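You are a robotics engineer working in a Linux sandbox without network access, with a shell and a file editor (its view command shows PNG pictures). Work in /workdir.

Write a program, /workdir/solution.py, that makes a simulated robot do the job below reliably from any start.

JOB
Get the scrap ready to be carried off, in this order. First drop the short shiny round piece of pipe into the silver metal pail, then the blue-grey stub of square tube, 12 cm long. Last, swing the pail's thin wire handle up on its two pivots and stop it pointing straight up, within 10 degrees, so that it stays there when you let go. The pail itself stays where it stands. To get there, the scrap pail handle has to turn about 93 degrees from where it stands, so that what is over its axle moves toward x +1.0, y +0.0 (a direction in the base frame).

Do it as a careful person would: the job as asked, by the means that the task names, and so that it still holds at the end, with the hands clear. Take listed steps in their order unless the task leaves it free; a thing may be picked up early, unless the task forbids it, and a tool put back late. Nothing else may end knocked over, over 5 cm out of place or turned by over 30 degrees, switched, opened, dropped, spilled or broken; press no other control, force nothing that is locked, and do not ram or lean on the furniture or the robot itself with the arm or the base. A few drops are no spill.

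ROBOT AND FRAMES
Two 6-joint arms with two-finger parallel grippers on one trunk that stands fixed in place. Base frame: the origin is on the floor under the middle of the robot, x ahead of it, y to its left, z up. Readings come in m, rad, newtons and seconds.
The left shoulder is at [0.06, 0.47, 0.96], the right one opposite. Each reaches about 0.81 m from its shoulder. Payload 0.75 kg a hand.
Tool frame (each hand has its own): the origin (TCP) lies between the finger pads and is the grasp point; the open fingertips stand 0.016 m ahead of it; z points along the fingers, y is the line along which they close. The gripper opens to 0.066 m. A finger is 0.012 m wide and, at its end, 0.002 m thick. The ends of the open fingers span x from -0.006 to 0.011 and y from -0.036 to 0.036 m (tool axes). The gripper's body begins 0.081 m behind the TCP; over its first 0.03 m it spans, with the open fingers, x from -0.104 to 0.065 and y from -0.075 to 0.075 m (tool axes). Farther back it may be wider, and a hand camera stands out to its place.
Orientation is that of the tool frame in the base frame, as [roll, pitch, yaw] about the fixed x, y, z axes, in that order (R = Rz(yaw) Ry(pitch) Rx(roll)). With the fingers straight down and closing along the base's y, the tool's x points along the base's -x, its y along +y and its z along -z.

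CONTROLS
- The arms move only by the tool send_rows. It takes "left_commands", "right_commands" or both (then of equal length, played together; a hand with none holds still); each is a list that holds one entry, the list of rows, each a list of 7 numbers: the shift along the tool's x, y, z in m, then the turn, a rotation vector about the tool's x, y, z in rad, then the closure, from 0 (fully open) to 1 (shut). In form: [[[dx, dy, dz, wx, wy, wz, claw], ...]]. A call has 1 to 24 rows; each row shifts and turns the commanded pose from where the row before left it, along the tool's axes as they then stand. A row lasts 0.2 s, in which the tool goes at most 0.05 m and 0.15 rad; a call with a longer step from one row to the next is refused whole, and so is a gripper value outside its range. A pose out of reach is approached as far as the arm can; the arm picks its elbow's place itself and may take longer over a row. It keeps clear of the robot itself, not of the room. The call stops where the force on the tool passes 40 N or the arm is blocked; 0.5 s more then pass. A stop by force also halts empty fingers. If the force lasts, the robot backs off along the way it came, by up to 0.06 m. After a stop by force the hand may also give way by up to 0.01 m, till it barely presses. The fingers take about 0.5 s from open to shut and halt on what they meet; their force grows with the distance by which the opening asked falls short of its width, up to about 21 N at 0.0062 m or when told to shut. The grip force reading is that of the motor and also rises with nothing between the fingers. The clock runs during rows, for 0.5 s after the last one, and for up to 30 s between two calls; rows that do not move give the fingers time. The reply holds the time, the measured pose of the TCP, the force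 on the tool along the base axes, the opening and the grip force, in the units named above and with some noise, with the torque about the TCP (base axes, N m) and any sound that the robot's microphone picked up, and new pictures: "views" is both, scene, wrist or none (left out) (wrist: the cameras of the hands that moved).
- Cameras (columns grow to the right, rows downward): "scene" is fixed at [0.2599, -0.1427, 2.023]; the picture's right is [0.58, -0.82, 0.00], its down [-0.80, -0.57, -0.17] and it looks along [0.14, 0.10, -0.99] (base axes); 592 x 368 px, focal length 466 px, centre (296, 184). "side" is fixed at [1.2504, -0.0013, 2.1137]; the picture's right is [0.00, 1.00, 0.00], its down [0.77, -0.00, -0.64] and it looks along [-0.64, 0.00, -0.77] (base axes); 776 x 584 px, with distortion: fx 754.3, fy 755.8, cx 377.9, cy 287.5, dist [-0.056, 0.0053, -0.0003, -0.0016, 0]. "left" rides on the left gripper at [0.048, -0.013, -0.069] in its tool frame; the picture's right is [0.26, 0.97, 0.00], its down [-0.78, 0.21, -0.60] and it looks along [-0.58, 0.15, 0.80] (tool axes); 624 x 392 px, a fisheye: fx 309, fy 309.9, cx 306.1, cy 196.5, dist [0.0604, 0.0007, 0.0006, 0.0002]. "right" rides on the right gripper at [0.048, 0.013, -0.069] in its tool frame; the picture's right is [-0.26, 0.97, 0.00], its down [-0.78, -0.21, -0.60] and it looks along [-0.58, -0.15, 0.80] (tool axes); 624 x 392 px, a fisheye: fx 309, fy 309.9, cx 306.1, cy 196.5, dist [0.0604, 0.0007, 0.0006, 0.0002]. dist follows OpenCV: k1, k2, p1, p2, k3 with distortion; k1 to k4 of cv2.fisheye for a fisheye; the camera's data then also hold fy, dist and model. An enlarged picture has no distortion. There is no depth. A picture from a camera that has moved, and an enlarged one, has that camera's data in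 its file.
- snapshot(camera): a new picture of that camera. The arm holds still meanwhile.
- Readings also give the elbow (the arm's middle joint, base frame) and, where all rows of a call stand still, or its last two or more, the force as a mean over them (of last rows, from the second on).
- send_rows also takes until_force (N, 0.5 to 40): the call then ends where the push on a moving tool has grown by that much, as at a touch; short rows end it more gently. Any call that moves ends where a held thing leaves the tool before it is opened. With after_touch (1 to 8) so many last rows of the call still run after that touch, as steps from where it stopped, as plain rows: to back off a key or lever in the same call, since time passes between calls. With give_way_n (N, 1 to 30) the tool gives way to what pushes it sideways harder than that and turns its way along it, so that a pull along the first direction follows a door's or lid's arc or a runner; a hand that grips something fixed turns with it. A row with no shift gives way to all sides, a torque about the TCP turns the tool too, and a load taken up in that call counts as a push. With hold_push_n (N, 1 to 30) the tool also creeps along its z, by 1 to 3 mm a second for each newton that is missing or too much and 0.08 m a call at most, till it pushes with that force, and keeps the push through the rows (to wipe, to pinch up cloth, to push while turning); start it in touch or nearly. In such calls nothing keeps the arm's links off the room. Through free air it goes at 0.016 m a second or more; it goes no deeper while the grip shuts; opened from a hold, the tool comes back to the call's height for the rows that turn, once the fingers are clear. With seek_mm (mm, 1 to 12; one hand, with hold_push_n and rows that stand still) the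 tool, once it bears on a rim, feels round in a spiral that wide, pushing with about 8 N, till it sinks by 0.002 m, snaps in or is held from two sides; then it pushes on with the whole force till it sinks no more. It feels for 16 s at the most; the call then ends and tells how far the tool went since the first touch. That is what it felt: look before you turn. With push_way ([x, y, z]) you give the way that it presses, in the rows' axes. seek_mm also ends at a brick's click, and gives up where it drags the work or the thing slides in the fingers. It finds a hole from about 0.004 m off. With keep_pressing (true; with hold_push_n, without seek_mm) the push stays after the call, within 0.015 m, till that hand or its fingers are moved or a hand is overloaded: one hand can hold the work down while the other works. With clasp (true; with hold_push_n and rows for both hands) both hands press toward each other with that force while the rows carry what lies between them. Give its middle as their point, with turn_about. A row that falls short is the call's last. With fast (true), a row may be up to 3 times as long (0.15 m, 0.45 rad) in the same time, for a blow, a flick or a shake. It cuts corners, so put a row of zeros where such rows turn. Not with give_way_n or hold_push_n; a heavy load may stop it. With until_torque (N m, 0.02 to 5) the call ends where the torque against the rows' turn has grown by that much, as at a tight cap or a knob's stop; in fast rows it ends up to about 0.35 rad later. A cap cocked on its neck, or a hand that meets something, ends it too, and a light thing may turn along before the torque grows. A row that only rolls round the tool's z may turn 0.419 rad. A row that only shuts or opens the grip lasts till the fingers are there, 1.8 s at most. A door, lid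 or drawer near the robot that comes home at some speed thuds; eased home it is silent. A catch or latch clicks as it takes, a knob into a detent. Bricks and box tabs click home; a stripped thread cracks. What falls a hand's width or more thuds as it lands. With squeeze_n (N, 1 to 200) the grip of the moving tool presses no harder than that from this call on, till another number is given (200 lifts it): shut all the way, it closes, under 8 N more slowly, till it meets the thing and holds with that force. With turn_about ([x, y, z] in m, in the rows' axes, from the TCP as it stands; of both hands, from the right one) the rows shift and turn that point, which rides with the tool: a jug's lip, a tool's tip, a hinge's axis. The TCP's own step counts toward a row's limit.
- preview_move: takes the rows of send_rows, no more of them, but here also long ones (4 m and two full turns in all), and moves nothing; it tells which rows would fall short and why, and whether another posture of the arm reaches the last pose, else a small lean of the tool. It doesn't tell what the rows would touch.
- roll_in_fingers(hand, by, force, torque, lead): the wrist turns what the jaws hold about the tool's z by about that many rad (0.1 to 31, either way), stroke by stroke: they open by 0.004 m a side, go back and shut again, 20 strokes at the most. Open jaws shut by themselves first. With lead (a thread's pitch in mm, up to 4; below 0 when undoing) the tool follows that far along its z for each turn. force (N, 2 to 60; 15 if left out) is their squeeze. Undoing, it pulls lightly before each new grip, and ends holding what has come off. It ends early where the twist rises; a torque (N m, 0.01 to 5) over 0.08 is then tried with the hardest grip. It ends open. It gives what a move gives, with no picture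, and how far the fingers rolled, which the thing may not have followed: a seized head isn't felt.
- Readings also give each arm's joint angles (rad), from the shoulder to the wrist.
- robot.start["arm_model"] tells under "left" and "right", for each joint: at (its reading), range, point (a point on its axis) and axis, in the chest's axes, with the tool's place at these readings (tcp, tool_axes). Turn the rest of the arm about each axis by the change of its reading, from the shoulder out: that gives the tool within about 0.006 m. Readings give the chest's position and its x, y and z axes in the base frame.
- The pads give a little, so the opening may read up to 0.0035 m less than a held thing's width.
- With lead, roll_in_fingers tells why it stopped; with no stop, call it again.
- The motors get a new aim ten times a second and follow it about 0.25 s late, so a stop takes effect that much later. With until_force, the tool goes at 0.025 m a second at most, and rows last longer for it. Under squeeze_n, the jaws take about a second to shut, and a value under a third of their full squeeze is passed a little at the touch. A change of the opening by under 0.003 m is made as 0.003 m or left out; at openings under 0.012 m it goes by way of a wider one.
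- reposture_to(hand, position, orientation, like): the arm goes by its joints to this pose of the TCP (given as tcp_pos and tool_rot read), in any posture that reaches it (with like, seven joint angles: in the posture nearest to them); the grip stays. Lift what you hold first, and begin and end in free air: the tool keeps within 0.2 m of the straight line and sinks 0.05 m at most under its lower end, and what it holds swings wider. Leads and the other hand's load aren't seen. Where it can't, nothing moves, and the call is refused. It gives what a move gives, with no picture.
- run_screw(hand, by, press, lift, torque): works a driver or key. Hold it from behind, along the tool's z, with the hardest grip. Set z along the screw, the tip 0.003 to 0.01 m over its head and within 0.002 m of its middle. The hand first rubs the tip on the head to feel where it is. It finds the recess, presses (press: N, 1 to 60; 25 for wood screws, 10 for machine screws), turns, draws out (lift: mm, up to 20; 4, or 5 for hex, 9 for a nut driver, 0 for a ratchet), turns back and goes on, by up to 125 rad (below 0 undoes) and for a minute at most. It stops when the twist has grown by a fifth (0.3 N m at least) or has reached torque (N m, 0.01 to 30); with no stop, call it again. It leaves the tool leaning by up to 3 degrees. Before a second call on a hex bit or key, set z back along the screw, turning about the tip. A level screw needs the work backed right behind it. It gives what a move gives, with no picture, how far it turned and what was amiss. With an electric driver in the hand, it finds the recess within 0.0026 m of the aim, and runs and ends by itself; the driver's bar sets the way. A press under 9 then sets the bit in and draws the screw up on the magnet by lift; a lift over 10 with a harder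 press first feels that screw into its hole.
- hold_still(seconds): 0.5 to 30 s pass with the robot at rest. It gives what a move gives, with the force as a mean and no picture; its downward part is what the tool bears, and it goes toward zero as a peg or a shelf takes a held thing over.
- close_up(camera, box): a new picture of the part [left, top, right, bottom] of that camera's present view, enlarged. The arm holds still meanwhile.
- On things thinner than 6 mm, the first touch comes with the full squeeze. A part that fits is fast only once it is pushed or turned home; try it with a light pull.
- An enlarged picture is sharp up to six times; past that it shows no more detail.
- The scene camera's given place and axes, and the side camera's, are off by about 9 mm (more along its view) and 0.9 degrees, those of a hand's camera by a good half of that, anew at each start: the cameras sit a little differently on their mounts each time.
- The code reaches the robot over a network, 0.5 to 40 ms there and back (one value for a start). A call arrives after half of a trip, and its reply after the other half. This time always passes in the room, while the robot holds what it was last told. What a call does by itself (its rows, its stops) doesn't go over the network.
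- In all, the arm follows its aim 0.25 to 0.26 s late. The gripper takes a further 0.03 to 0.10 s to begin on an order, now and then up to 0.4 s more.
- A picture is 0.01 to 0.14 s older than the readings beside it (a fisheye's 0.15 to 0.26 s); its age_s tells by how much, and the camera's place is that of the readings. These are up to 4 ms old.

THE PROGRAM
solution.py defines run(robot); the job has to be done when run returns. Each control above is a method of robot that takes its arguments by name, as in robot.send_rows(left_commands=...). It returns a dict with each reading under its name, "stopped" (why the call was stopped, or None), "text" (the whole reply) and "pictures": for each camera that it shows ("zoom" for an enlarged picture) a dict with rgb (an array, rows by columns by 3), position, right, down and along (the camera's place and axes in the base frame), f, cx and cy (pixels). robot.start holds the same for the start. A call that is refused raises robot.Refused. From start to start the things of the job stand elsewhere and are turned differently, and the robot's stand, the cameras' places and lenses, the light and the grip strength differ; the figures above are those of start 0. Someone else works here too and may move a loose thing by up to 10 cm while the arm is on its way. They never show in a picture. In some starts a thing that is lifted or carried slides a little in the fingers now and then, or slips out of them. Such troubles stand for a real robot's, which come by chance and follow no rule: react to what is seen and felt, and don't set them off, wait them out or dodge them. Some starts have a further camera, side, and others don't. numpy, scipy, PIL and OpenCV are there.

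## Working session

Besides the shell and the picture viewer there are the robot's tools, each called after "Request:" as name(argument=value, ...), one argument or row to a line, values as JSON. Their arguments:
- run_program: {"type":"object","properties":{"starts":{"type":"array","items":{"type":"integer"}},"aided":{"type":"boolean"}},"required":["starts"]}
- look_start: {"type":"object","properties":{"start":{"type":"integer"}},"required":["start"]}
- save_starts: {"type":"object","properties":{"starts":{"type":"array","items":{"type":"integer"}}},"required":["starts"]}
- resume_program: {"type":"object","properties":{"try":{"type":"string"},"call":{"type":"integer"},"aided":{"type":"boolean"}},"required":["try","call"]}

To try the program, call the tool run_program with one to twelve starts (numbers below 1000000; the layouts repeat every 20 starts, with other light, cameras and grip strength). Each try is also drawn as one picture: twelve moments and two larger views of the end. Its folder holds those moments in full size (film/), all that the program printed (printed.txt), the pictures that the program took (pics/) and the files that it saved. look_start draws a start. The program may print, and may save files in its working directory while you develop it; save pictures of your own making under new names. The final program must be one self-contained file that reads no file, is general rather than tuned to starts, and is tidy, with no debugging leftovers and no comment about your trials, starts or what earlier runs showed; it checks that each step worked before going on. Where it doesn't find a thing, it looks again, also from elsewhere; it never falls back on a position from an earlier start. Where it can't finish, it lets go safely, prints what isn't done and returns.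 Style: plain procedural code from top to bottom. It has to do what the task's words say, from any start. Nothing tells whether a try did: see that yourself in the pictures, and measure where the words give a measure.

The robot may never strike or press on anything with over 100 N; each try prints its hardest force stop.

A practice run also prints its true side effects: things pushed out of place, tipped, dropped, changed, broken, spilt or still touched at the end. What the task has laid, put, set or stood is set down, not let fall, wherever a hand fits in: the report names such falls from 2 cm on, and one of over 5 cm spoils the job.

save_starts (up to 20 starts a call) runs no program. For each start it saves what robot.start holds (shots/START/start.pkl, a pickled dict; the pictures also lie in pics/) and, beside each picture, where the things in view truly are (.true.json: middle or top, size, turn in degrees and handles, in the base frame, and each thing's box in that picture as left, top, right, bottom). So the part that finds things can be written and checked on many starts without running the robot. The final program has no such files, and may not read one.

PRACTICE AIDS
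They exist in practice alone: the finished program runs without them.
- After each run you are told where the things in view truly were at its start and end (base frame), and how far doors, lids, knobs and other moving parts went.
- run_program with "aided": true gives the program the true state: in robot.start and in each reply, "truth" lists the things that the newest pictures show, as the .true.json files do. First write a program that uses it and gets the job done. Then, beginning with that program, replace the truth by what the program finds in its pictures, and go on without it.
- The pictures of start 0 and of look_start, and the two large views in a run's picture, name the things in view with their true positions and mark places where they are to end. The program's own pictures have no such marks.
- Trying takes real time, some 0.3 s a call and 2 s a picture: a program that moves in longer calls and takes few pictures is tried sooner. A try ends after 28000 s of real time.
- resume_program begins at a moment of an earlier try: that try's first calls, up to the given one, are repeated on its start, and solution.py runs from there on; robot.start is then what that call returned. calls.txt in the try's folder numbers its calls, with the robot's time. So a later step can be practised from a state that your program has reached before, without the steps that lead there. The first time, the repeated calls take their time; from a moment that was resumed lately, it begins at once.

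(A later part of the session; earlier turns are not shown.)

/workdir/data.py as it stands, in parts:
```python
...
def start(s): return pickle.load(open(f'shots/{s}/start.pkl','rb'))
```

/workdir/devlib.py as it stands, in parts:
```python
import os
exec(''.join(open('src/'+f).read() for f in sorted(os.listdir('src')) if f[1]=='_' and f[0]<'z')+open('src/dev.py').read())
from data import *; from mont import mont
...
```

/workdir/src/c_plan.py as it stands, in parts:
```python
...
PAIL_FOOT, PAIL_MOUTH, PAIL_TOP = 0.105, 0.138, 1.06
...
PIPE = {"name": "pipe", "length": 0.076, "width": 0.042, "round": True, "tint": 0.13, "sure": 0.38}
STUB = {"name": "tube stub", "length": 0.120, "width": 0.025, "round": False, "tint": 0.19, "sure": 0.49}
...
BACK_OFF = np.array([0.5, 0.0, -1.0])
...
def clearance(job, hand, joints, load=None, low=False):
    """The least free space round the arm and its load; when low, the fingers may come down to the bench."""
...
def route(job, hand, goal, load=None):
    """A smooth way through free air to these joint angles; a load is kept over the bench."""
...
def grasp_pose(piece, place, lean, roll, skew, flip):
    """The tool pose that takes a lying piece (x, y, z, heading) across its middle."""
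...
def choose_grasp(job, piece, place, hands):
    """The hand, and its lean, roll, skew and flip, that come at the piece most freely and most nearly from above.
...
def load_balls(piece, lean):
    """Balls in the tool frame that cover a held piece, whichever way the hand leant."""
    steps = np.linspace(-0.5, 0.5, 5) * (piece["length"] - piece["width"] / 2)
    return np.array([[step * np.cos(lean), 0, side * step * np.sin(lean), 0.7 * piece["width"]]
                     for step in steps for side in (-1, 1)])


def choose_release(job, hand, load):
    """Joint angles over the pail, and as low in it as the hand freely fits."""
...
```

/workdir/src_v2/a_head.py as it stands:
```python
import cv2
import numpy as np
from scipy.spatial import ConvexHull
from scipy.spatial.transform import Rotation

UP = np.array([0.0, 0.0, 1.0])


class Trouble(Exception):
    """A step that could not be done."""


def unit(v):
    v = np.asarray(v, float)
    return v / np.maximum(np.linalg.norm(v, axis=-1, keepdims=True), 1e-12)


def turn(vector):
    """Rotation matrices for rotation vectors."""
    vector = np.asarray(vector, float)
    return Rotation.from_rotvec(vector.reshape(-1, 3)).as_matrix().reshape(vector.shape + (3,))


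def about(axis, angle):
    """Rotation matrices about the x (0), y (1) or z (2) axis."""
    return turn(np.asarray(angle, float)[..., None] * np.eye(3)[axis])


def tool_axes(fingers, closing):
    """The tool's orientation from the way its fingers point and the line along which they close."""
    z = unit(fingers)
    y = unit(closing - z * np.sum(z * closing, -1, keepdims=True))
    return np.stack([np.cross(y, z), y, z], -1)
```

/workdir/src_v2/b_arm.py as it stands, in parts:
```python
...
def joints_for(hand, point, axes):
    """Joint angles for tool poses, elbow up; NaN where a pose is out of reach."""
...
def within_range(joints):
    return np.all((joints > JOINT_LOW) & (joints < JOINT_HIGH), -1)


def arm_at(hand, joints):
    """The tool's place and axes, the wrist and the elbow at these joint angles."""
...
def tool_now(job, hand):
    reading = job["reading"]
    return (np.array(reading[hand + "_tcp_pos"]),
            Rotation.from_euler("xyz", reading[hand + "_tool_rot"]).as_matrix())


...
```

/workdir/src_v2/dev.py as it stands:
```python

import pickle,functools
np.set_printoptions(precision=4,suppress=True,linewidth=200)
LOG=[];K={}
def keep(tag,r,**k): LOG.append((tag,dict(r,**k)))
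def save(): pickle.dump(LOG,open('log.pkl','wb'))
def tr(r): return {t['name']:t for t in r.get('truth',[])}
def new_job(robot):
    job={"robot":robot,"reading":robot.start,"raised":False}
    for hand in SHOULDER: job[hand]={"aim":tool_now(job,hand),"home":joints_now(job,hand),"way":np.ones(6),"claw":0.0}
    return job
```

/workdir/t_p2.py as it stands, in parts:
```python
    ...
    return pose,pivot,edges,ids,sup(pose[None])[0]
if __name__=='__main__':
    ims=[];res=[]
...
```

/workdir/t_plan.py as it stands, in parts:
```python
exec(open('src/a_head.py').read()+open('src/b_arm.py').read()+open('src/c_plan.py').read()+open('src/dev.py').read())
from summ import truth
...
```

Request:
run_program(
  starts=[116,117,118,119,120,121,122,123,124,125,126,127],
)

```text
start 116: the program ran to its end; ended at 510 s after 249 calls; force stops 0; side effects: none; picture: runs/024_start116/film.png
truly, at the start (base frame, m): pipe offcut middle [0.378, 0.157, 0.821], turned 130.0 degrees; scrap pail middle [0.52, -0.05, 0.93], turned -90.0 degrees; marked tube stub middle [0.38, -0.29, 0.812], turned -90.0 degrees; scrap pail handle middle [0.427, -0.05, 1.035], turned to 93.0 degrees (shut 93.0, open -93.0); lid middle [0.45, 0.57, 0.919], turned -90.0 degrees; paint brush middle [0.32, 0.55, 0.808], turned -88.0 degrees; primer tin middle [0.45, 0.57, 0.858], turned -90.0 degrees; rag middle [0.442, 0.356, 0.804], its own corners [[0.317, 0.447, 0.802], [0.353, 0.231, 0.804], [0.568, 0.269, 0.803], [0.534, 0.479, 0.803]], 100% lying open
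truly, at the end (base frame, m): pipe offcut middle [0.517, -0.074, 0.842], turned 121.0 degrees; scrap pail middle [0.519, -0.049, 0.93], turned -90.0 degrees; marked tube stub middle [0.521, -0.029, 0.816], turned 151.0 degrees; scrap pail handle middle [0.524, -0.049, 1.133], turned to -3.1 degrees (shut 93.0, open -93.0); lid middle [0.45, 0.57, 0.919], turned -90.0 degrees; paint brush middle [0.32, 0.55, 0.808], turned -88.0 degrees; primer tin middle [0.45, 0.57, 0.858], turned -90.0 degrees; rag middle [0.442, 0.356, 0.804], its own corners [[0.317, 0.447, 0.802], [0.353, 0.231, 0.804], [0.568, 0.269, 0.803], [0.534, 0.479, 0.803]], 100% lying open
truly, parts that move: scrap pail handle turns from 93 (shut) to -93 (open) degrees: 93 at the start, -3.1 to 93 on the way, -3.1 at the end
pipe: no free way for the left arm
pipe: no free way for the left arm
pipe: no free way for the left arm
pipe: no free way for the left arm
pipe: no free way for the left arm
pipe: no free way for the left arm
pipe: no free way for the left arm
pipe: no free way for the left arm
pipe: no free way for the left arm
pipe: no free way for the left arm
pipe: no free way for the left arm
pipe: no free way for the left arm
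pipe: no free way for the left arm
done: drop the pipe into the pail
done: drop the tube stub into the pail
done: stand the handle upright

start 117: the program ran to its end; ended at 104 s after 50 calls; force stops 0; side effects: none; picture: runs/024_start117/film.png
truly, at the start (base frame, m): pipe offcut middle [0.462, 0.174, 0.821], turned 140.0 degrees; scrap pail middle [0.52, -0.05, 0.93], turned -90.0 degrees; marked tube stub middle [0.38, -0.29, 0.812], turned -90.0 degrees; scrap pail handle middle [0.427, -0.05, 1.035], turned to 93.0 degrees (shut 93.0, open -93.0); lid middle [0.45, 0.57, 0.919], turned -90.0 degrees; paint brush middle [0.32, 0.55, 0.808], turned -88.0 degrees; primer tin middle [0.45, 0.57, 0.858], turned -90.0 degrees; rag middle [0.442, 0.356, 0.804], its own corners [[0.317, 0.447, 0.802], [0.353, 0.231, 0.804], [0.568, 0.269, 0.803], [0.534, 0.479, 0.803]], 100% lying open
truly, at the end (base frame, m): pipe offcut middle [0.564, -0.081, 0.825], turned 134.0 degrees; scrap pail middle [0.521, -0.049, 0.93], turned -90.0 degrees; marked tube stub middle [0.544, -0.02, 0.816], turned -143.0 degrees; scrap pail handle middle [0.52, -0.049, 1.133], turned to 0.1 degrees (shut 93.0, open -93.0); lid middle [0.45, 0.57, 0.919], turned -90.0 degrees; paint brush middle [0.32, 0.55, 0.808], turned -88.0 degrees; primer tin middle [0.45, 0.57, 0.858], turned -90.0 degrees; rag middle [0.442, 0.356, 0.804], its own corners [[0.317, 0.447, 0.802], [0.353, 0.231, 0.804], [0.568, 0.269, 0.803], [0.534, 0.479, 0.803]], 100% lying open
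truly, parts that move: scrap pail handle turns from 93 (shut) to -93 (open) degrees: 93 at the start, 0.1 to 93 on the way, 0.1 at the end
done: drop the pipe into the pail
done: drop the tube stub into the pail
done: stand the handle upright

start 118: the program ran to its end; ended at 137 s after 62 calls; force stops 0; side effects: none; picture: runs/024_start118/film.png
truly, at the start (base frame, m): pipe offcut middle [0.377, 0.2, 0.821], turned 115.0 degrees; scrap pail middle [0.47, 0.0, 0.93], turned -90.0 degrees; marked tube stub middle [0.33, -0.24, 0.812], turned -90.0 degrees; scrap pail handle middle [0.377, 0.0, 1.035], turned to 93.0 degrees (shut 93.0, open -93.0); lid middle [0.4, 0.62, 0.919], turned -90.0 degrees; primer tin middle [0.4, 0.62, 0.858], turned -90.0 degrees; rag middle [0.392, 0.406, 0.804], its own corners [[0.267, 0.497, 0.802], [0.303, 0.281, 0.804], [0.518, 0.319, 0.803], [0.484, 0.529, 0.803]], 100% lying open; paint brush middle [0.27, 0.6, 0.808], turned -88.0 degrees; wire brush middle [0.56, 0.6, 0.82], turned -87.0 degrees
truly, at the end (base frame, m): pipe offcut middle [0.409, 0.0, 0.825], turned 125.0 degrees; scrap pail middle [0.47, 0.001, 0.93], turned -90.0 degrees; marked tube stub middle [0.517, 0.056, 0.862], turned 179.0 degrees; scrap pail handle middle [0.469, 0.001, 1.133], turned to 0.5 degrees (shut 93.0, open -93.0); lid middle [0.4, 0.62, 0.919], turned -90.0 degrees; primer tin middle [0.4, 0.62, 0.858], turned -90.0 degrees; paint brush middle [0.27, 0.6, 0.808], turned -88.0 degrees; rag middle [0.392, 0.406, 0.804], its own corners [[0.267, 0.497, 0.802], [0.303, 0.281, 0.804], [0.518, 0.319, 0.803], [0.484, 0.529, 0.803]], 100% lying open; wire brush middle [0.56, 0.6, 0.82], turned -87.0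 degrees
truly, parts that move: scrap pail handle turns from 93 (shut) to -93 (open) degrees: 93 at the start, 0.5 to 93 on the way, 0.5 at the end
done: drop the pipe into the pail
done: drop the tube stub into the pail
done: stand the handle upright

start 119: the program ran to its end; ended at 492 s after 230 calls; force stops 0; side effects: none; picture: runs/024_start119/film.png
truly, at the start (base frame, m): pipe offcut middle [0.339, 0.161, 0.821], turned -83.0 degrees; scrap pail middle [0.52, 0.05, 0.93], turned -90.0 degrees; marked tube stub middle [0.38, -0.19, 0.812], turned -90.0 degrees; scrap pail handle middle [0.427, 0.05, 1.035], turned to 93.0 degrees (shut 93.0, open -93.0); lid middle [0.45, 0.67, 0.919], turned -90.0 degrees; rag middle [0.442, 0.456, 0.804], its own corners [[0.317, 0.547, 0.802], [0.353, 0.331, 0.804], [0.568, 0.369, 0.803], [0.534, 0.579, 0.803]], 100% lying open; paint brush middle [0.32, 0.65, 0.808], turned -88.0 degrees; primer tin middle [0.45, 0.67, 0.858], turned -90.0 degrees
truly, at the end (base frame, m): pipe offcut middle [0.357, 0.179, 0.821], turned -80.0 degrees; scrap pail middle [0.52, 0.05, 0.93], turned -90.0 degrees; marked tube stub middle [0.38, -0.19, 0.812], turned -90.0 degrees; scrap pail handle middle [0.427, 0.05, 1.035], turned to 93.0 degrees (shut 93.0, open -93.0); lid middle [0.45, 0.67, 0.919], turned -90.0 degrees; rag middle [0.442, 0.456, 0.804], its own corners [[0.317, 0.547, 0.802], [0.353, 0.331, 0.804], [0.568, 0.369, 0.803], [0.534, 0.579, 0.803]], 100% lying open; paint brush middle [0.32, 0.65, 0.808], turned -88.0 degrees; primer tin middle [0.45, 0.67, 0.858], turned -90.0 degrees
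truly, parts that move: scrap pail handle turns from 93 (shut) to -93 (open) degrees: 93 at the start, 93 to 93 on the way, 93 at the end
pipe: no free way for the left arm
pipe: no free way for the left arm
pipe: no free way for the left arm
pipe: no free way for the left arm
pipe: no free way for the left arm
pipe: no free way for the left arm
pipe: no free way for the left arm
pipe: no free way for the left arm
pipe: no free way for the left arm
pipe: no free way for the left arm
pipe: no free way for the left arm
pipe: no free way for the left arm
pipe: no free way for the left arm
pipe: no free way for the left arm
pipe: no free way for the left arm
not done: drop the pipe into the pail; drop the tube stub into the pail; stand the handle upright (no free way for the left arm)

start 120: the program ran to its end; ended at 112 s after 53 calls; force stops 0; side effects: none; picture: runs/024_start120/film.png
truly, at the start (base frame, m): pipe offcut middle [0.464, 0.14, 0.821], turned -161.0 degrees; scrap pail middle [0.57, -0.05, 0.93], turned -90.0 degrees; marked tube stub middle [0.43, -0.29, 0.812], turned -90.0 degrees; scrap pail handle middle [0.477, -0.05, 1.035], turned to 93.0 degrees (shut 93.0, open -93.0); lid middle [0.5, 0.57, 0.919], turned -90.0 degrees; paint brush middle [0.37, 0.55, 0.808], turned -88.0 degrees; primer tin middle [0.5, 0.57, 0.858], turned -90.0 degrees; rag middle [0.492, 0.356, 0.804], its own corners [[0.367, 0.447, 0.802], [0.403, 0.231, 0.804], [0.618, 0.269, 0.803], [0.584, 0.479, 0.803]], 100% lying open
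truly, at the end (base frame, m): pipe offcut middle [0.551, 0.012, 0.842], turned -61.0 degrees; scrap pail middle [0.569, -0.049, 0.93], turned -90.0 degrees; marked tube stub middle [0.537, -0.069, 0.816], turned 39.0 degrees; scrap pail handle middle [0.567, -0.049, 1.133], turned to 1.2 degrees (shut 93.0, open -93.0); paint brush middle [0.37, 0.55, 0.808], turned -88.0 degrees; rag middle [0.492, 0.356, 0.804], its own corners [[0.367, 0.447, 0.802], [0.403, 0.231, 0.804], [0.618, 0.269, 0.803], [0.584, 0.479, 0.803]], 100% lying open
truly, parts that move: scrap pail handle turns from 93 (shut) to -93 (open) degrees: 93 at the start, 1.2 to 93 on the way, 1.2 at the end
done: drop the pipe into the pail
done: drop the tube stub into the pail
done: stand the handle upright

start 121: the program ran to its end; ended at 110 s after 53 calls; force stops 0; side effects: none; picture: runs/024_start121/film.png
truly, at the start (base frame, m): pipe offcut middle [0.421, 0.235, 0.821], turned -153.0 degrees; scrap pail middle [0.47, 0.0, 0.93], turned -90.0 degrees; marked tube stub middle [0.33, -0.24, 0.812], turned -90.0 degrees; scrap pail handle middle [0.377, 0.0, 1.035], turned to 93.0 degrees (shut 93.0, open -93.0); lid middle [0.4, 0.62, 0.919], turned -90.0 degrees; primer tin middle [0.4, 0.62, 0.858], turned -90.0 degrees; paint brush middle [0.27, 0.6, 0.808], turned -88.0 degrees; rag middle [0.392, 0.406, 0.804], its own corners [[0.267, 0.497, 0.802], [0.303, 0.281, 0.804], [0.518, 0.319, 0.803], [0.484, 0.529, 0.803]], 100% lying open; wire brush middle [0.56, 0.6, 0.82], turned -87.0 degrees
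truly, at the end (base frame, m): pipe offcut middle [0.503, -0.05, 0.825], turned -71.0 degrees; scrap pail middle [0.469, -0.001, 0.93], turned -90.0 degrees; marked tube stub middle [0.474, 0.037, 0.816], turned -116.0 degrees; scrap pail handle middle [0.467, -0.001, 1.133], turned to 1.2 degrees (shut 93.0, open -93.0); lid middle [0.4, 0.62, 0.919], turned -90.0 degrees; primer tin middle [0.4, 0.62, 0.858], turned -90.0 degrees; paint brush middle [0.27, 0.6, 0.808], turned -88.0 degrees; rag middle [0.392, 0.406, 0.804], its own corners [[0.267, 0.497, 0.802], [0.303, 0.281, 0.804], [0.518, 0.319, 0.803], [0.484, 0.529, 0.803]], 100% lying open; wire brush middle [0.56, 0.6, 0.82], turned -87.0 degrees
truly, parts that move: scrap pail handle turns from 93 (shut) to -93 (open) degrees: 93 at the start, 1.2 to 93 on the way, 1.2 at the end
done: drop the pipe into the pail
done: drop the tube stub into the pail
done: stand the handle upright

start 122: the program ran to its end; ended at 102 s after 51 calls; force stops 0; side effects: none; picture: runs/024_start122/film.png
truly, at the start (base frame, m): pipe offcut middle [0.353, 0.315, 0.821], turned 135.0 degrees; scrap pail middle [0.52, 0.1, 0.93], turned -90.0 degrees; marked tube stub middle [0.38, -0.14, 0.812], turned -90.0 degrees; scrap pail handle middle [0.427, 0.1, 1.035], turned to 93.0 degrees (shut 93.0, open -93.0); lid middle [0.45, 0.72, 0.919], turned -90.0 degrees; rag middle [0.442, 0.506, 0.804], its own corners [[0.317, 0.597, 0.802], [0.353, 0.381, 0.804], [0.568, 0.419, 0.803], [0.534, 0.629, 0.803]], 100% lying open; paint brush middle [0.32, 0.7, 0.808], turned -88.0 degrees; primer tin middle [0.45, 0.72, 0.858], turned -90.0 degrees
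truly, at the end (base frame, m): pipe offcut middle [0.502, 0.045, 0.825], turned 143.0 degrees; scrap pail middle [0.52, 0.1, 0.93], turned -90.0 degrees; marked tube stub middle [0.519, 0.139, 0.816], turned -119.0 degrees; scrap pail handle middle [0.518, 0.1, 1.133], turned to 1.6 degrees (shut 93.0, open -93.0); lid middle [0.45, 0.72, 0.919], turned -90.0 degrees; rag middle [0.442, 0.506, 0.804], its own corners [[0.317, 0.597, 0.802], [0.353, 0.381, 0.804], [0.568, 0.419, 0.803], [0.534, 0.629, 0.803]], 100% lying open; paint brush middle [0.32, 0.7, 0.808], turned -88.0 degrees; primer tin middle [0.45, 0.72, 0.858], turned -90.0 degrees
truly, parts that move: scrap pail handle turns from 93 (shut) to -93 (open) degrees: 93 at the start, 1.6 to 93 on the way, 1.6 at the end
done: drop the pipe into the pail
done: drop the tube stub into the pail
done: stand the handle upright

start 123: the program ran to its end; ended at 102 s after 50 calls; force stops 0; side effects: none; picture: runs/024_start123/film.png
truly, at the start (base frame, m): pipe offcut middle [0.508, 0.261, 0.821], turned -167.0 degrees; scrap pail middle [0.52, 0.05, 0.93], turned -90.0 degrees; marked tube stub middle [0.38, -0.19, 0.812], turned -90.0 degrees; scrap pail handle middle [0.427, 0.05, 1.035], turned to 93.0 degrees (shut 93.0, open -93.0); lid middle [0.45, 0.67, 0.919], turned -90.0 degrees; rag middle [0.442, 0.456, 0.804], its own corners [[0.317, 0.547, 0.802], [0.353, 0.331, 0.804], [0.568, 0.369, 0.803], [0.534, 0.579, 0.803]], 100% lying open; paint brush middle [0.32, 0.65, 0.808], turned -88.0 degrees; primer tin middle [0.45, 0.67, 0.858], turned -90.0 degrees
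truly, at the end (base frame, m): pipe offcut middle [0.527, 0.049, 0.842], turned -67.0 degrees; scrap pail middle [0.52, 0.05, 0.93], turned -90.0 degrees; marked tube stub middle [0.491, 0.083, 0.816], turned 36.0 degrees; scrap pail handle middle [0.517, 0.05, 1.133], turned to 2.0 degrees (shut 93.0, open -93.0); lid middle [0.45, 0.67, 0.919], turned -90.0 degrees; rag middle [0.442, 0.456, 0.804], its own corners [[0.317, 0.547, 0.802], [0.353, 0.331, 0.804], [0.568, 0.369, 0.803], [0.534, 0.579, 0.803]], 100% lying open; primer tin middle [0.45, 0.67, 0.858], turned -90.0 degrees
truly, parts that move: scrap pail handle turns from 93 (shut) to -93 (open) degrees: 93 at the start, 2 to 93 on the way, 2 at the end
done: drop the pipe into the pail
done: drop the tube stub into the pail
done: stand the handle upright

start 124: the program ran to its end; ended at 107 s after 53 calls; force stops 0; side effects: none; picture: runs/024_start124/film.png
truly, at the start (base frame, m): pipe offcut middle [0.393, 0.156, 0.821], turned 96.0 degrees; scrap pail middle [0.52, -0.05, 0.93], turned -90.0 degrees; marked tube stub middle [0.38, -0.29, 0.812], turned -90.0 degrees; scrap pail handle middle [0.427, -0.05, 1.035], turned to 93.0 degrees (shut 93.0, open -93.0); lid middle [0.45, 0.57, 0.919], turned -90.0 degrees; paint brush middle [0.32, 0.55, 0.808], turned -88.0 degrees; primer tin middle [0.45, 0.57, 0.858], turned -90.0 degrees; rag middle [0.442, 0.356, 0.804], its own corners [[0.317, 0.447, 0.802], [0.353, 0.231, 0.804], [0.568, 0.269, 0.803], [0.534, 0.479, 0.803]], 100% lying open
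truly, at the end (base frame, m): pipe offcut middle [0.466, -0.028, 0.825], turned -170.0 degrees; scrap pail middle [0.519, -0.05, 0.93], turned -90.0 degrees; marked tube stub middle [0.542, -0.066, 0.816], turned -102.0 degrees; scrap pail handle middle [0.517, -0.05, 1.133], turned to 1.7 degrees (shut 93.0, open -93.0); lid middle [0.45, 0.57, 0.919], turned -90.0 degrees; paint brush middle [0.32, 0.55, 0.808], turned -88.0 degrees; primer tin middle [0.45, 0.57, 0.858], turned -90.0 degrees; rag middle [0.442, 0.356, 0.804], its own corners [[0.317, 0.447, 0.802], [0.353, 0.231, 0.804], [0.568, 0.269, 0.803], [0.534, 0.479, 0.803]], 100% lying open
truly, parts that move: scrap pail handle turns from 93 (shut) to -93 (open) degrees: 93 at the start, 1.7 to 93 on the way, 1.7 at the end
done: drop the pipe into the pail
done: drop the tube stub into the pail
done: stand the handle upright

start 125: the program ran to its end; ended at 109 s after 53 calls; force stops 0; side effects: none; picture: runs/024_start125/film.png
truly, at the start (base frame, m): pipe offcut middle [0.317, 0.198, 0.821], turned 100.0 degrees; scrap pail middle [0.52, 0.05, 0.93], turned -90.0 degrees; marked tube stub middle [0.38, -0.19, 0.812], turned -90.0 degrees; scrap pail handle middle [0.427, 0.05, 1.035], turned to 93.0 degrees (shut 93.0, open -93.0); lid middle [0.45, 0.67, 0.919], turned -90.0 degrees; rag middle [0.442, 0.456, 0.804], its own corners [[0.317, 0.547, 0.802], [0.353, 0.331, 0.804], [0.568, 0.369, 0.803], [0.534, 0.579, 0.803]], 100% lying open; paint brush middle [0.32, 0.65, 0.808], turned -88.0 degrees; primer tin middle [0.45, 0.67, 0.858], turned -90.0 degrees
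truly, at the end (base frame, m): pipe offcut middle [0.552, -0.003, 0.825], turned 167.0 degrees; scrap pail middle [0.521, 0.049, 0.93], turned -90.0 degrees; marked tube stub middle [0.56, 0.05, 0.816], turned 157.0 degrees; scrap pail handle middle [0.521, 0.049, 1.133], turned to 0.2 degrees (shut 93.0, open -93.0); lid middle [0.45, 0.67, 0.919], turned -90.0 degrees; rag middle [0.442, 0.456, 0.804], its own corners [[0.317, 0.547, 0.802], [0.353, 0.331, 0.804], [0.568, 0.369, 0.803], [0.534, 0.579, 0.803]], 100% lying open; paint brush middle [0.32, 0.65, 0.808], turned -88.0 degrees; primer tin middle [0.45, 0.67, 0.858], turned -90.0 degrees
truly, parts that move: scrap pail handle turns from 93 (shut) to -93 (open) degrees: 93 at the start, 0.2 to 93 on the way, 0.2 at the end
done: drop the pipe into the pail
done: drop the tube stub into the pail
done: stand the handle upright

start 126: the program ran to its end; ended at 114 s after 55 calls; force stops 0; side effects: none; picture: runs/024_start126/film.png
truly, at the start (base frame, m): pipe offcut middle [0.268, 0.226, 0.821], turned -6.0 degrees; scrap pail middle [0.47, 0.0, 0.93], turned -90.0 degrees; marked tube stub middle [0.33, -0.24, 0.812], turned -90.0 degrees; scrap pail handle middle [0.377, 0.0, 1.035], turned to 93.0 degrees (shut 93.0, open -93.0); lid middle [0.4, 0.62, 0.919], turned -90.0 degrees; primer tin middle [0.4, 0.62, 0.858], turned -90.0 degrees; rag middle [0.392, 0.406, 0.804], its own corners [[0.267, 0.497, 0.802], [0.303, 0.281, 0.804], [0.518, 0.319, 0.803], [0.484, 0.529, 0.803]], 100% lying open; paint brush middle [0.27, 0.6, 0.808], turned -88.0 degrees; wire brush middle [0.56, 0.6, 0.82], turned -87.0 degrees
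truly, at the end (base frame, m): pipe offcut middle [0.488, -0.054, 0.825], turned -36.0 degrees; scrap pail middle [0.47, 0.001, 0.93], turned -90.0 degrees; marked tube stub middle [0.486, 0.022, 0.816], turned -142.0 degrees; scrap pail handle middle [0.472, 0.001, 1.133], turned to -1.0 degrees (shut 93.0, open -93.0); lid middle [0.4, 0.62, 0.919], turned -90.0 degrees; primer tin middle [0.4, 0.62, 0.858], turned -90.0 degrees; paint brush middle [0.27, 0.6, 0.808], turned -88.0 degrees; rag middle [0.392, 0.406, 0.804], its own corners [[0.267, 0.497, 0.802], [0.303, 0.281, 0.804], [0.518, 0.319, 0.803], [0.484, 0.529, 0.803]], 100% lying open; wire brush middle [0.56, 0.6, 0.82], turned -87.0 degrees
truly, parts that move: scrap pail handle turns from 93 (shut) to -93 (open) degrees: 93 at the start, -1 to 93 on the way, -1 at the end
done: drop the pipe into the pail
done: drop the tube stub into the pail
done: stand the handle upright

start 127: the program ran to its end; ended at 102 s after 50 calls; force stops 0; side effects: none; picture: runs/024_start127/film.png
truly, at the start (base frame, m): pipe offcut middle [0.398, 0.178, 0.821], turned 167.0 degrees; scrap pail middle [0.57, -0.05, 0.93], turned -90.0 degrees; marked tube stub middle [0.43, -0.29, 0.812], turned -90.0 degrees; scrap pail handle middle [0.477, -0.05, 1.035], turned to 93.0 degrees (shut 93.0, open -93.0); lid middle [0.5, 0.57, 0.919], turned -90.0 degrees; paint brush middle [0.37, 0.55, 0.808], turned -88.0 degrees; primer tin middle [0.5, 0.57, 0.858], turned -90.0 degrees; rag middle [0.492, 0.356, 0.804], its own corners [[0.367, 0.447, 0.802], [0.403, 0.231, 0.804], [0.618, 0.269, 0.803], [0.584, 0.479, 0.803]], 100% lying open
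truly, at the end (base frame, m): pipe offcut middle [0.535, -0.051, 0.825], turned 131.0 degrees; scrap pail middle [0.566, -0.047, 0.93], turned -88.0 degrees; marked tube stub middle [0.602, -0.06, 0.816], turned 136.0 degrees; scrap pail handle middle [0.572, -0.047, 1.133], turned to -3.7 degrees (shut 93.0, open -93.0); lid middle [0.5, 0.57, 0.919], turned -90.0 degrees; paint brush middle [0.37, 0.55, 0.808], turned -88.0 degrees; primer tin middle [0.5, 0.57, 0.858], turned -90.0 degrees; rag middle [0.492, 0.356, 0.804], its own corners [[0.367, 0.447, 0.802], [0.403, 0.231, 0.804], [0.618, 0.269, 0.803], [0.584, 0.479, 0.803]], 100% lying open
truly, parts that move: scrap pail handle turns from 93 (shut) to -93 (open) degrees: 93 at the start, -3.7 to 93 on the way, -3.7 at the end
done: drop the pipe into the pail
done: drop the tube stub into the pail
done: stand the handle upright
```

View /workdir/runs/024_start119/film.png

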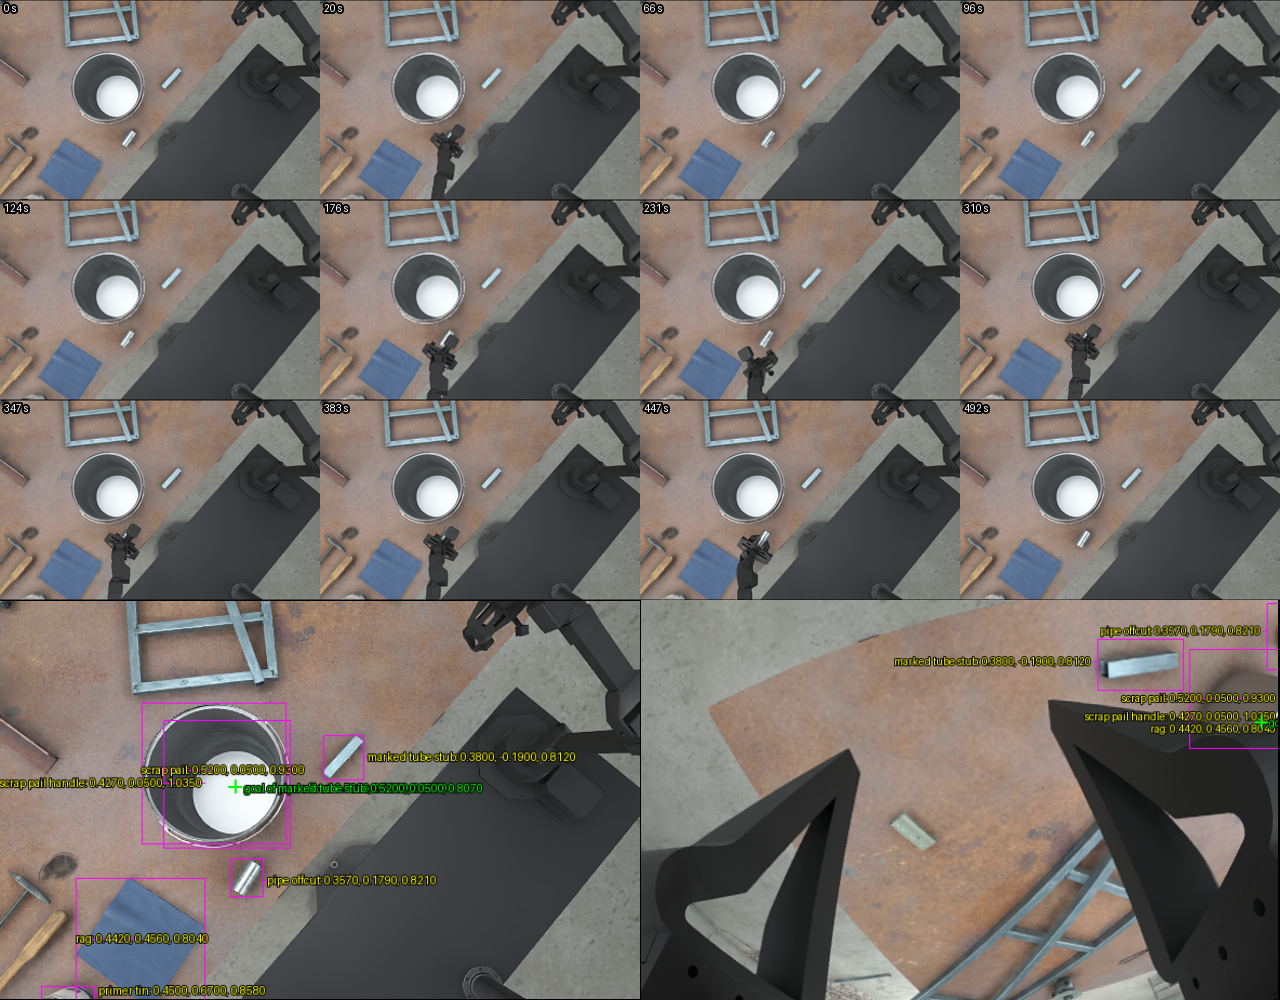

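```bash
cd /workdir && ls runs/024_start119 && head -40 runs/024_start119/calls.txt | cut -c1-260; cat trace.py
```

```text
calls.txt
film
film.png
pics
printed.txt
solution.py
1 0.2 s snapshot
2 0.4 s close_up
3 0.6 s snapshot
4 6.6 s send_rows
5 8.8 s send_rows
6 11.2 s send_rows
7 12.9 s send_rows
8 14.4 s send_rows
9 14.4 s snapshot
10 15.7 s send_rows
11 17.7 s send_rows
12 20.0 s send_rows
13 21.7 s send_rows
14 23.2 s send_rows
15 28.7 s send_rows
16 28.7 s close_up
17 28.9 s snapshot
18 35.1 s send_rows
19 35.9 s send_rows
20 41.8 s send_rows
21 45.6 s send_rows
22 48.1 s send_rows
23 49.8 s send_rows
24 51.3 s send_rows
25 51.3 s snapshot
26 52.7 s send_rows
27 55.2 s send_rows
28 57.6 s send_rows
29 59.3 s send_rows
30 60.8 s send_rows
31 66.3 s send_rows
32 66.3 s close_up
33 66.5 s snapshot
34 72.5 s send_rows
35 74.8 s send_rows
36 77.5 s send_rows
37 79.6 s send_rows
38 81.1 s send_rows
39 81.1 s snapshot
40 82.4 s send_rows

def wrap(name,say):
    f=globals()[name]
    def g(*a,**k):
        r=f(*a,**k); m=say(r,*a,**k)
        if m: print('   ',m)
        return r
    globals()[name]=g
def small(v): return {k:x for k,x in v.items() if k not in('light','blue')}
def s_piece(r,view,piece,middle,reach,close):
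    keep('piece',dict(view=dict(small(view),free=view['free'].astype(np.uint8)),piece=piece,middle=middle,reach=reach,close=close,found=r))
    r=sorted(r,key=lambda f:-f[0])
    if not close and (not r or r[0][0]<piece['sure']): return
    return '%s %s '%(piece['name'],'close' if close else 'far')+' | '.join('%.2f %s %.0f'%(m,(p[:3]*1000).round().astype(int),np.degrees(p[3])) for m,p in r[:1])
wrap('find_piece',s_piece)
wrap('newly_covered',lambda r,a,b:'floor %.0f mm2'%(r*1e6))
wrap('handle_angle',lambda r,v,p:(keep('zoom',dict(pictures={'zoom':small(v)})),'angle %s %.2f'%(None if r is None else np.degrees(r).round(1),DEBUG[0]))[1])
def s_side(r,job,hand,*a,**k): return 'tips %s min %.2f'%((np.array([np.hypot(*r[2][:2]),*r[2][1:]])*1000).round(1),DEBUG[0][1:7].min())
wrap('pinch_lowered_wire',lambda r,*a:'pinched at %.1f'%(1000*np.hypot(*r[:2])))
wrap('fit_pail',lambda r,v,h,l,rough:None if r else (keep('nofit',dict(view=small(v),hinge=h,level=l)),'NOFIT %s'%DEBUG)[1])
wrap('set_jaws',lambda r,job,hand,w,**k:None if w else '%s shut %.4f t %.0f F %s'%(hand,r,job['reading']['time'],job['reading'][hand+'_wrist_force']))
FMAX=[0]
def s_follow(r,job,hand,*a,**k):
    F=np.linalg.norm(job['reading'][hand+'_wrist_force']); FMAX[0]=max(FMAX[0],F)
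    if r: return 'STOP %s at %s'%(r[17:75],tool_now(job,hand)[0].round(3))
wrap('follow',s_follow)
wrap('lift_off_rim',lambda r,*a:'yaw %.0f'%np.degrees(r['yaw']))
_run=run
def run(robot):
    keep('start',robot.start)
    try: _run(robot)
    finally: save(); print('    Fmax %.0f'%FMAX[0])
```

```bash
cd /workdir && cat t_mc.py | head -50; diff <(sed -n '/^def route/,/^def travel/p' src_v1/c_plan.py) <(sed -n '/^def route/,/^def travel/p' src/c_plan.py)
cat > t_route.py <<'E'
import sys,time,pickle
SRC=sys.argv[1] if len(sys.argv)>1 else 'src'
exec(open(SRC+'/a_head.py').read()+open(SRC+'/b_arm.py').read()+open(SRC+'/c_plan.py').read()+open('src/dev.py').read())
class R: start=pickle.load(open('shots/0/start.pkl','rb'))
def put(job,h,q):
    p,A=arm_at(h,q)[:2]
    job['reading']=dict(job['reading'],**{h+'_tcp_pos':p,h+'_tool_rot':Rotation.from_matrix(A).as_euler('xyz')})
def chain(pail,piece,place,verbose=False):
    job=new_job(R); job['pail']=np.array(pail); out={}
    stage='grasp'
    try:
        h,w=choose_grasp(job,piece,place,['left','right'])
        p,A=grasp_pose(piece,place,*w)
        load=load_balls(piece,w[0])
        stage='release'; rel=choose_release(job,h,load)
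        legs=[('look',job[h]['home'],joints_for(h,p+.1*A@BACK_OFF,A),None),
              ('near',joints_for(h,p+.1*A@BACK_OFF,A),joints_for(h,p+.05*A@BACK_OFF,A),None),
              ('carry',joints_for(h,p+.06*UP,A),rel[0],load),
              ('back',rel[0],joints_for(h,p+.06*UP,A),load),
              ('home',rel[-1],job[h]['home'],None),
              ('home2',joints_for(h,p+.06*A@BACK_OFF,A),job[h]['home'],None)]
    except Trouble as t:
        return {stage:str(t)}
    for name,a,b,l in legs:
        try:
            put(job,h,a); t0=time.process_time(); way=route(job,h,b,l); dt=time.process_time()-t0
            way=np.vstack([a,way]); fine=np.vstack([np.linspace(x,y,4) for x,y in zip(way,way[1:])])
            P=arm_at(h,fine)[0]
            out[name]=(clearance(job,h,fine,l).min(),clearance(job,h,np.array([a,b]),l).min(),np.linalg.norm(np.diff(P,axis=0),axis=1).sum(),dt,within_range(fine).all(),P[:,0].min(),P[:,2].max())
        except Trouble as t: out[name]=str(t)
    if verbose: print(h,np.degrees(w[:3]).round(),w[3])
    return out
if __name__=='__main__':
  for pail,place in (([.52,.05],[.339,.161,.821,np.radians(-83)]),([.52,-.05],[.378,.157,.821,np.radians(130)])):
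    for d in ([0,0],[.01,0],[0,.01],[-.01,0],[0,-.01]):
        o=chain(np.array(pail)+d,PIPE,np.array(place),True); print({k:(np.round(v,3).tolist() if not isinstance(v,str) else v) for k,v in o.items() if k in('carry','back')})
E
python t_route.py
```

```text
from devlib import *
from summ import truth
import sys
rng=np.random.default_rng(1); N=int(sys.argv[1])
res={'pipe':[],'tube stub':[]}
t0=time.time()
for s in range(20):
    job=new_job(type('R',(),{'start':start(s)})); T=truth(s); job['pail']=np.array(T['scrap pail']['centre'][:2])
    for piece,n in((PIPE,'pipe offcut'),(STUB,'marked tube stub')):
        for k in range(N):
            a,r=rng.uniform(0,7),rng.uniform(.04,.1)
            place=np.r_[T[n]['centre'],np.radians(T[n]['yaw'])]+[r*np.cos(a),r*np.sin(a),0,rng.uniform(-.7,.7)]
            c=piece_corners(piece,place); line=np.linspace(c[:len(c)//2].mean(0),c[len(c)//2:].mean(0),9)
            if np.linalg.norm(line[:,:2]-job['pail'],axis=1).min()<PAIL_FOOT+piece['width']/2+.008 or place[0]<job['pail'][0]-.22: continue
            off=place[:2]-job['pail']; tang=abs((np.degrees(place[3]-np.arctan2(off[1],off[0]))+90)%180-90)
            try:
                h,w=choose_grasp(job,piece,place,['left','right'])
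                p,A=grasp_pose(piece,place,*w); gap=clearance(job,h,joints_for(h,p,A),low=True)
            except Trouble: gap=-1; w=None
            res[piece['name']].append((gap,np.linalg.norm(off),tang,s,place,w))
pickle.dump(res,open('mc.pkl','wb'))
for k,R in res.items():
    g=np.array([r[0] for r in R]); print(k,len(g),'none %.1f%%  <10mm %.1f%%  <20mm %.1f%%'%(100*np.mean(g<0),100*np.mean(g<.01),100*np.mean(g<.02)))
    print('  none:',' '.join('%d/%d'%(r[1]*1000,r[2]) for r in sorted(R,key=lambda r:-r[1]) if r[0]<0)[:500])
print(time.time()-t0)
left [ 5. 14.  0.] 1.0
{'carry': 'no free way for the left arm', 'back': 'no free way for the left arm'}
left [10.  7.  0.] 1.0
{'carry': [0.027, 0.029, 0.53, 0.173, 1.0, 0.338, 1.172], 'back': 'no free way for the left arm'}
left [10. 14.  0.] 1.0
{'carry': [0.019, 0.028, 0.725, 0.184, 1.0, 0.332, 1.242], 'back': 'no free way for the left arm'}
left [10. 14.  0.] 1.0
{'carry': 'no free way for the left arm', 'back': 'no free way for the left arm'}
left [15.  7.  0.] 1.0
{'carry': [0.015, 0.024, 0.732, 0.187, 1.0, 0.338, 1.281], 'back': 'no free way for the left arm'}
left [-20.   0.   0.] -1.0
{'carry': [0.029, 0.03, 0.517, 0.155, 1.0, 0.378, 1.181], 'back': [0.027, 0.03, 0.523, 0.153, 1.0, 0.378, 1.175]}
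left [-15.   0.   0.] -1.0
{'carry': [0.026, 0.028, 0.494, 0.135, 1.0, 0.378, 1.181], 'back': [0.022, 0.028, 0.516, 0.138, 1.0, 0.378, 1.177]}
left [-25.   7.   0.] 1.0
{'carry': [0.037, 0.037, 0.558, 0.219, 1.0, 0.379, 1.168], 'back': [0.037, 0.037, 0.537, 0.216, 1.0, 0.379, 1.17]}
left [-20.   0.   0.] -1.0
{'carry': [0.025, 0.026, 0.539, 0.149, 1.0, 0.378, 1.182], 'back': [0.022, 0.026, 0.517, 0.153, 1.0, 0.378, 1.173]}
left [-15.   0.   0.] -1.0
{'carry': [0.031, 0.031, 0.524, 0.136, 1.0, 0.378, 1.185], 'back': [0.026, 0.031, 0.5, 0.134, 1.0, 0.378, 1.178]}
```

```bash
cd /workdir && cat > t_route_mc.py <<'E'
import sys,re,glob
N=int(sys.argv[2]); part=int(sys.argv[3]); sys.argv=sys.argv[:2]
__name__='x'; exec(open('t_route.py').read())
def corners_line(piece,place): return place[:3]+np.linspace(-.5,.5,9)[:,None]*piece['length']*about(2,place[3])[:,0]
rng=np.random.default_rng(part); res=[]
while len(res)<N:
    pail=np.array([rng.choice([.47,.52,.57]),rng.choice([-.05,0,.05,.1])])+rng.normal(0,.008,2)
    if rng.random()<.7:
        piece=PIPE; a=np.radians(rng.uniform(90,155)); r=rng.uniform(.2,.31)
        place=np.r_[pail+r*np.array([np.cos(a),np.sin(a)]),.821,rng.uniform(0,np.pi)]
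    else: piece=STUB; place=np.r_[pail+[-.14,-.24],.8125,np.pi/2]
    if rng.random()<.5 or piece is STUB:
        a,r=rng.uniform(0,7),rng.uniform(.04,.1); place=place+[r*np.cos(a),r*np.sin(a),0,rng.uniform(-.7,.7)]
    if np.linalg.norm(corners_line(piece,place)[:,:2]-pail,axis=1).min()<PAIL_FOOT+piece['width']/2+.02 or place[0]<pail[0]-.22: continue
    res.append((pail,piece['name'],place,chain(pail,piece,place)))
pickle.dump(res,open('rmc_%s_%d.pkl'%(SRC,part),'wb'))
E
cat > t_route_sum.py <<'E'
import sys,pickle,glob,numpy as np
res=sum([pickle.load(open(f,'rb')) for f in sorted(glob.glob('rmc_%s_[0-9].pkl'%sys.argv[1]))],[])
print(len(res),'no grasp',sum('grasp' in r[3] for r in res),'no release',sum('release' in r[3] for r in res))
for leg in ('look','near','carry','back','home','home2'):
    v=[r[3][leg] for r in res if leg in r[3]]; ok=np.array([x for x in v if not isinstance(x,str)],float)
    short=np.minimum(ok[:,1],.05)-ok[:,0]
    print('%-6s fail %d/%d  gap<ends-5mm %d  <ends-10mm %d  <ends-20mm %d min gap %.3f  len mean %.2f max %.2f  time %.2f max %.2f out of range %d  top %.2f'%(leg,len(v)-len(ok),len(v),(short>.005).sum(),(short>.01).sum(),(short>.02).sum(),ok[:,0].min(),ok[:,2].mean(),ok[:,2].max(),ok[:,3].mean(),ok[:,3].max(),(ok[:,4]==0).sum(),ok[:,6].max()))
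ok=np.array([[r[3]['carry'][5]-r[0][0],r[2][0]-r[0][0]] for r in res if 'carry' in r[3] and not isinstance(r[3]['carry'],str)])
print('carry nearest x rel. pail: min %.3f; beyond start by >2cm: %d, >4cm %d'%(ok[:,0].min(),(ok[:,0]<np.minimum(ok[:,1],-.12)-.02).sum(),(ok[:,0]<np.minimum(ok[:,1],-.12)-.04).sum()))
E
export OMP_NUM_THREADS=1 OPENBLAS_NUM_THREADS=1; time (python t_route_mc.py src 100 0 & python t_route_mc.py src 100 1; wait); python t_route_sum.py src
```

```text
200 no grasp 0 no release 0
look   fail 0/200  gap<ends-5mm 0  <ends-10mm 0  <ends-20mm 0 min gap 0.020  len mean 0.34 max 0.50  time 0.14 max 0.17 out of range 0  top 1.16
near   fail 0/200  gap<ends-5mm 0  <ends-10mm 0  <ends-20mm 0 min gap 0.020  len mean 0.06 max 0.11  time 0.04 max 0.05 out of range 0  top 0.94
carry  fail 7/200  gap<ends-5mm 10  <ends-10mm 4  <ends-20mm 1 min gap 0.006  len mean 0.54 max 0.82  time 0.18 max 0.22 out of range 0  top 1.31
back   fail 16/200  gap<ends-5mm 29  <ends-10mm 22  <ends-20mm 13 min gap -0.015  len mean 0.59 max 1.09  time 0.18 max 0.22 out of range 0  top 1.43
home   fail 0/200  gap<ends-5mm 0  <ends-10mm 0  <ends-20mm 0 min gap 0.048  len mean 0.56 max 0.68  time 0.14 max 0.17 out of range 0  top 1.22
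home2  fail 0/200  gap<ends-5mm 0  <ends-10mm 0  <ends-20mm 0 min gap 0.026  len mean 0.38 max 0.53  time 0.14 max 0.17 out of range 0  top 1.16
carry nearest x rel. pail: min -0.221; beyond start by >2cm: 0, >4cm 0
real	1m34.695s
user	2m52.561s
sys	0m14.950s
```

```bash
cd /workdir && cat > t_legs.py <<'E'
import sys,glob
sys.argv=sys.argv[:1]; __name__='x'; exec(open('t_route.py').read())
res=sum([pickle.load(open(f,'rb')) for f in sorted(glob.glob('rmc_src_[0-9].pkl'))],[])
legs=[]
for pail,name,place,o in res:
    hard=any(isinstance(o[k],str) or min(o[k][1],.05)-o[k][0]>.005 for k in('carry','back'))
    if not hard and len(legs)%6: 
        if np.random.rand()>.15: continue
    piece=PIPE if name=='pipe' else STUB
    job=new_job(R); job['pail']=pail
    h,w=choose_grasp(job,piece,place,['left','right']); p,A=grasp_pose(piece,place,*w); load=load_balls(piece,w[0]); rel=choose_release(job,h,load)
    legs.append((pail,h,joints_for(h,p+.06*UP,A),rel[0],load,hard))
    if isinstance(o['carry'],str): print(name,(place[:2]-pail).round(3),np.degrees(place[3]).round(),np.degrees(w[:3]).round(),w[3],legs[-1][2].round(2),rel[0].round(2))
pickle.dump(legs,open('legs.pkl','wb')); print(len(legs),sum(l[-1] for l in legs))
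E
OMP_NUM_THREADS=1 python t_legs.py
```

```text
pipe [-0.153  0.103] 53.0 [ 30. -14. -12.] -1.0 [-1.02  0.54  1.47  0.64  1.09  1.04] [-0.73  0.52  1.   -0.26  0.33  0.26]
pipe [-0.197  0.096] 165.0 [-20.   7.   0.] 1.0 [-1.12  0.21  1.95  0.29  0.68  2.07] [-0.85  0.5   0.9   0.03  0.94 -0.03]
pipe [-0.181  0.125] 86.0 [-15.  -7.   0.] -1.0 [-0.93  0.37  1.69 -0.11  0.81  0.8 ] [-0.85  0.52  1.    0.01  0.34 -0.01]
pipe [-0.103  0.168] 131.0 [-30.  14.   0.] 1.0 [-0.45  0.08  2.2  -0.78  0.59 -2.19] [-0.78  0.47  0.9  -0.    1.23 -0.01]
pipe [-0.118  0.166] 102.0 [-30.  -7.   0.] 1.0 [-0.43 -0.01  2.32 -0.73  0.53 -1.59] [-0.74  0.5   0.9   0.01  1.37 -0.02]
pipe [-0.114  0.166] 15.0 [ 15. -14.   0.] 1.0 [-0.71  0.04  2.16  0.15  0.59 -1.11] [-0.77  0.48  0.9  -0.    1.24  0.  ]
pipe [-0.106  0.151] 137.0 [-35.   7.   0.] 1.0 [-0.55  0.14  2.16 -0.72  0.33 -2.35] [-0.74  0.47  0.9   0.    1.04  0.  ]
87 47
```

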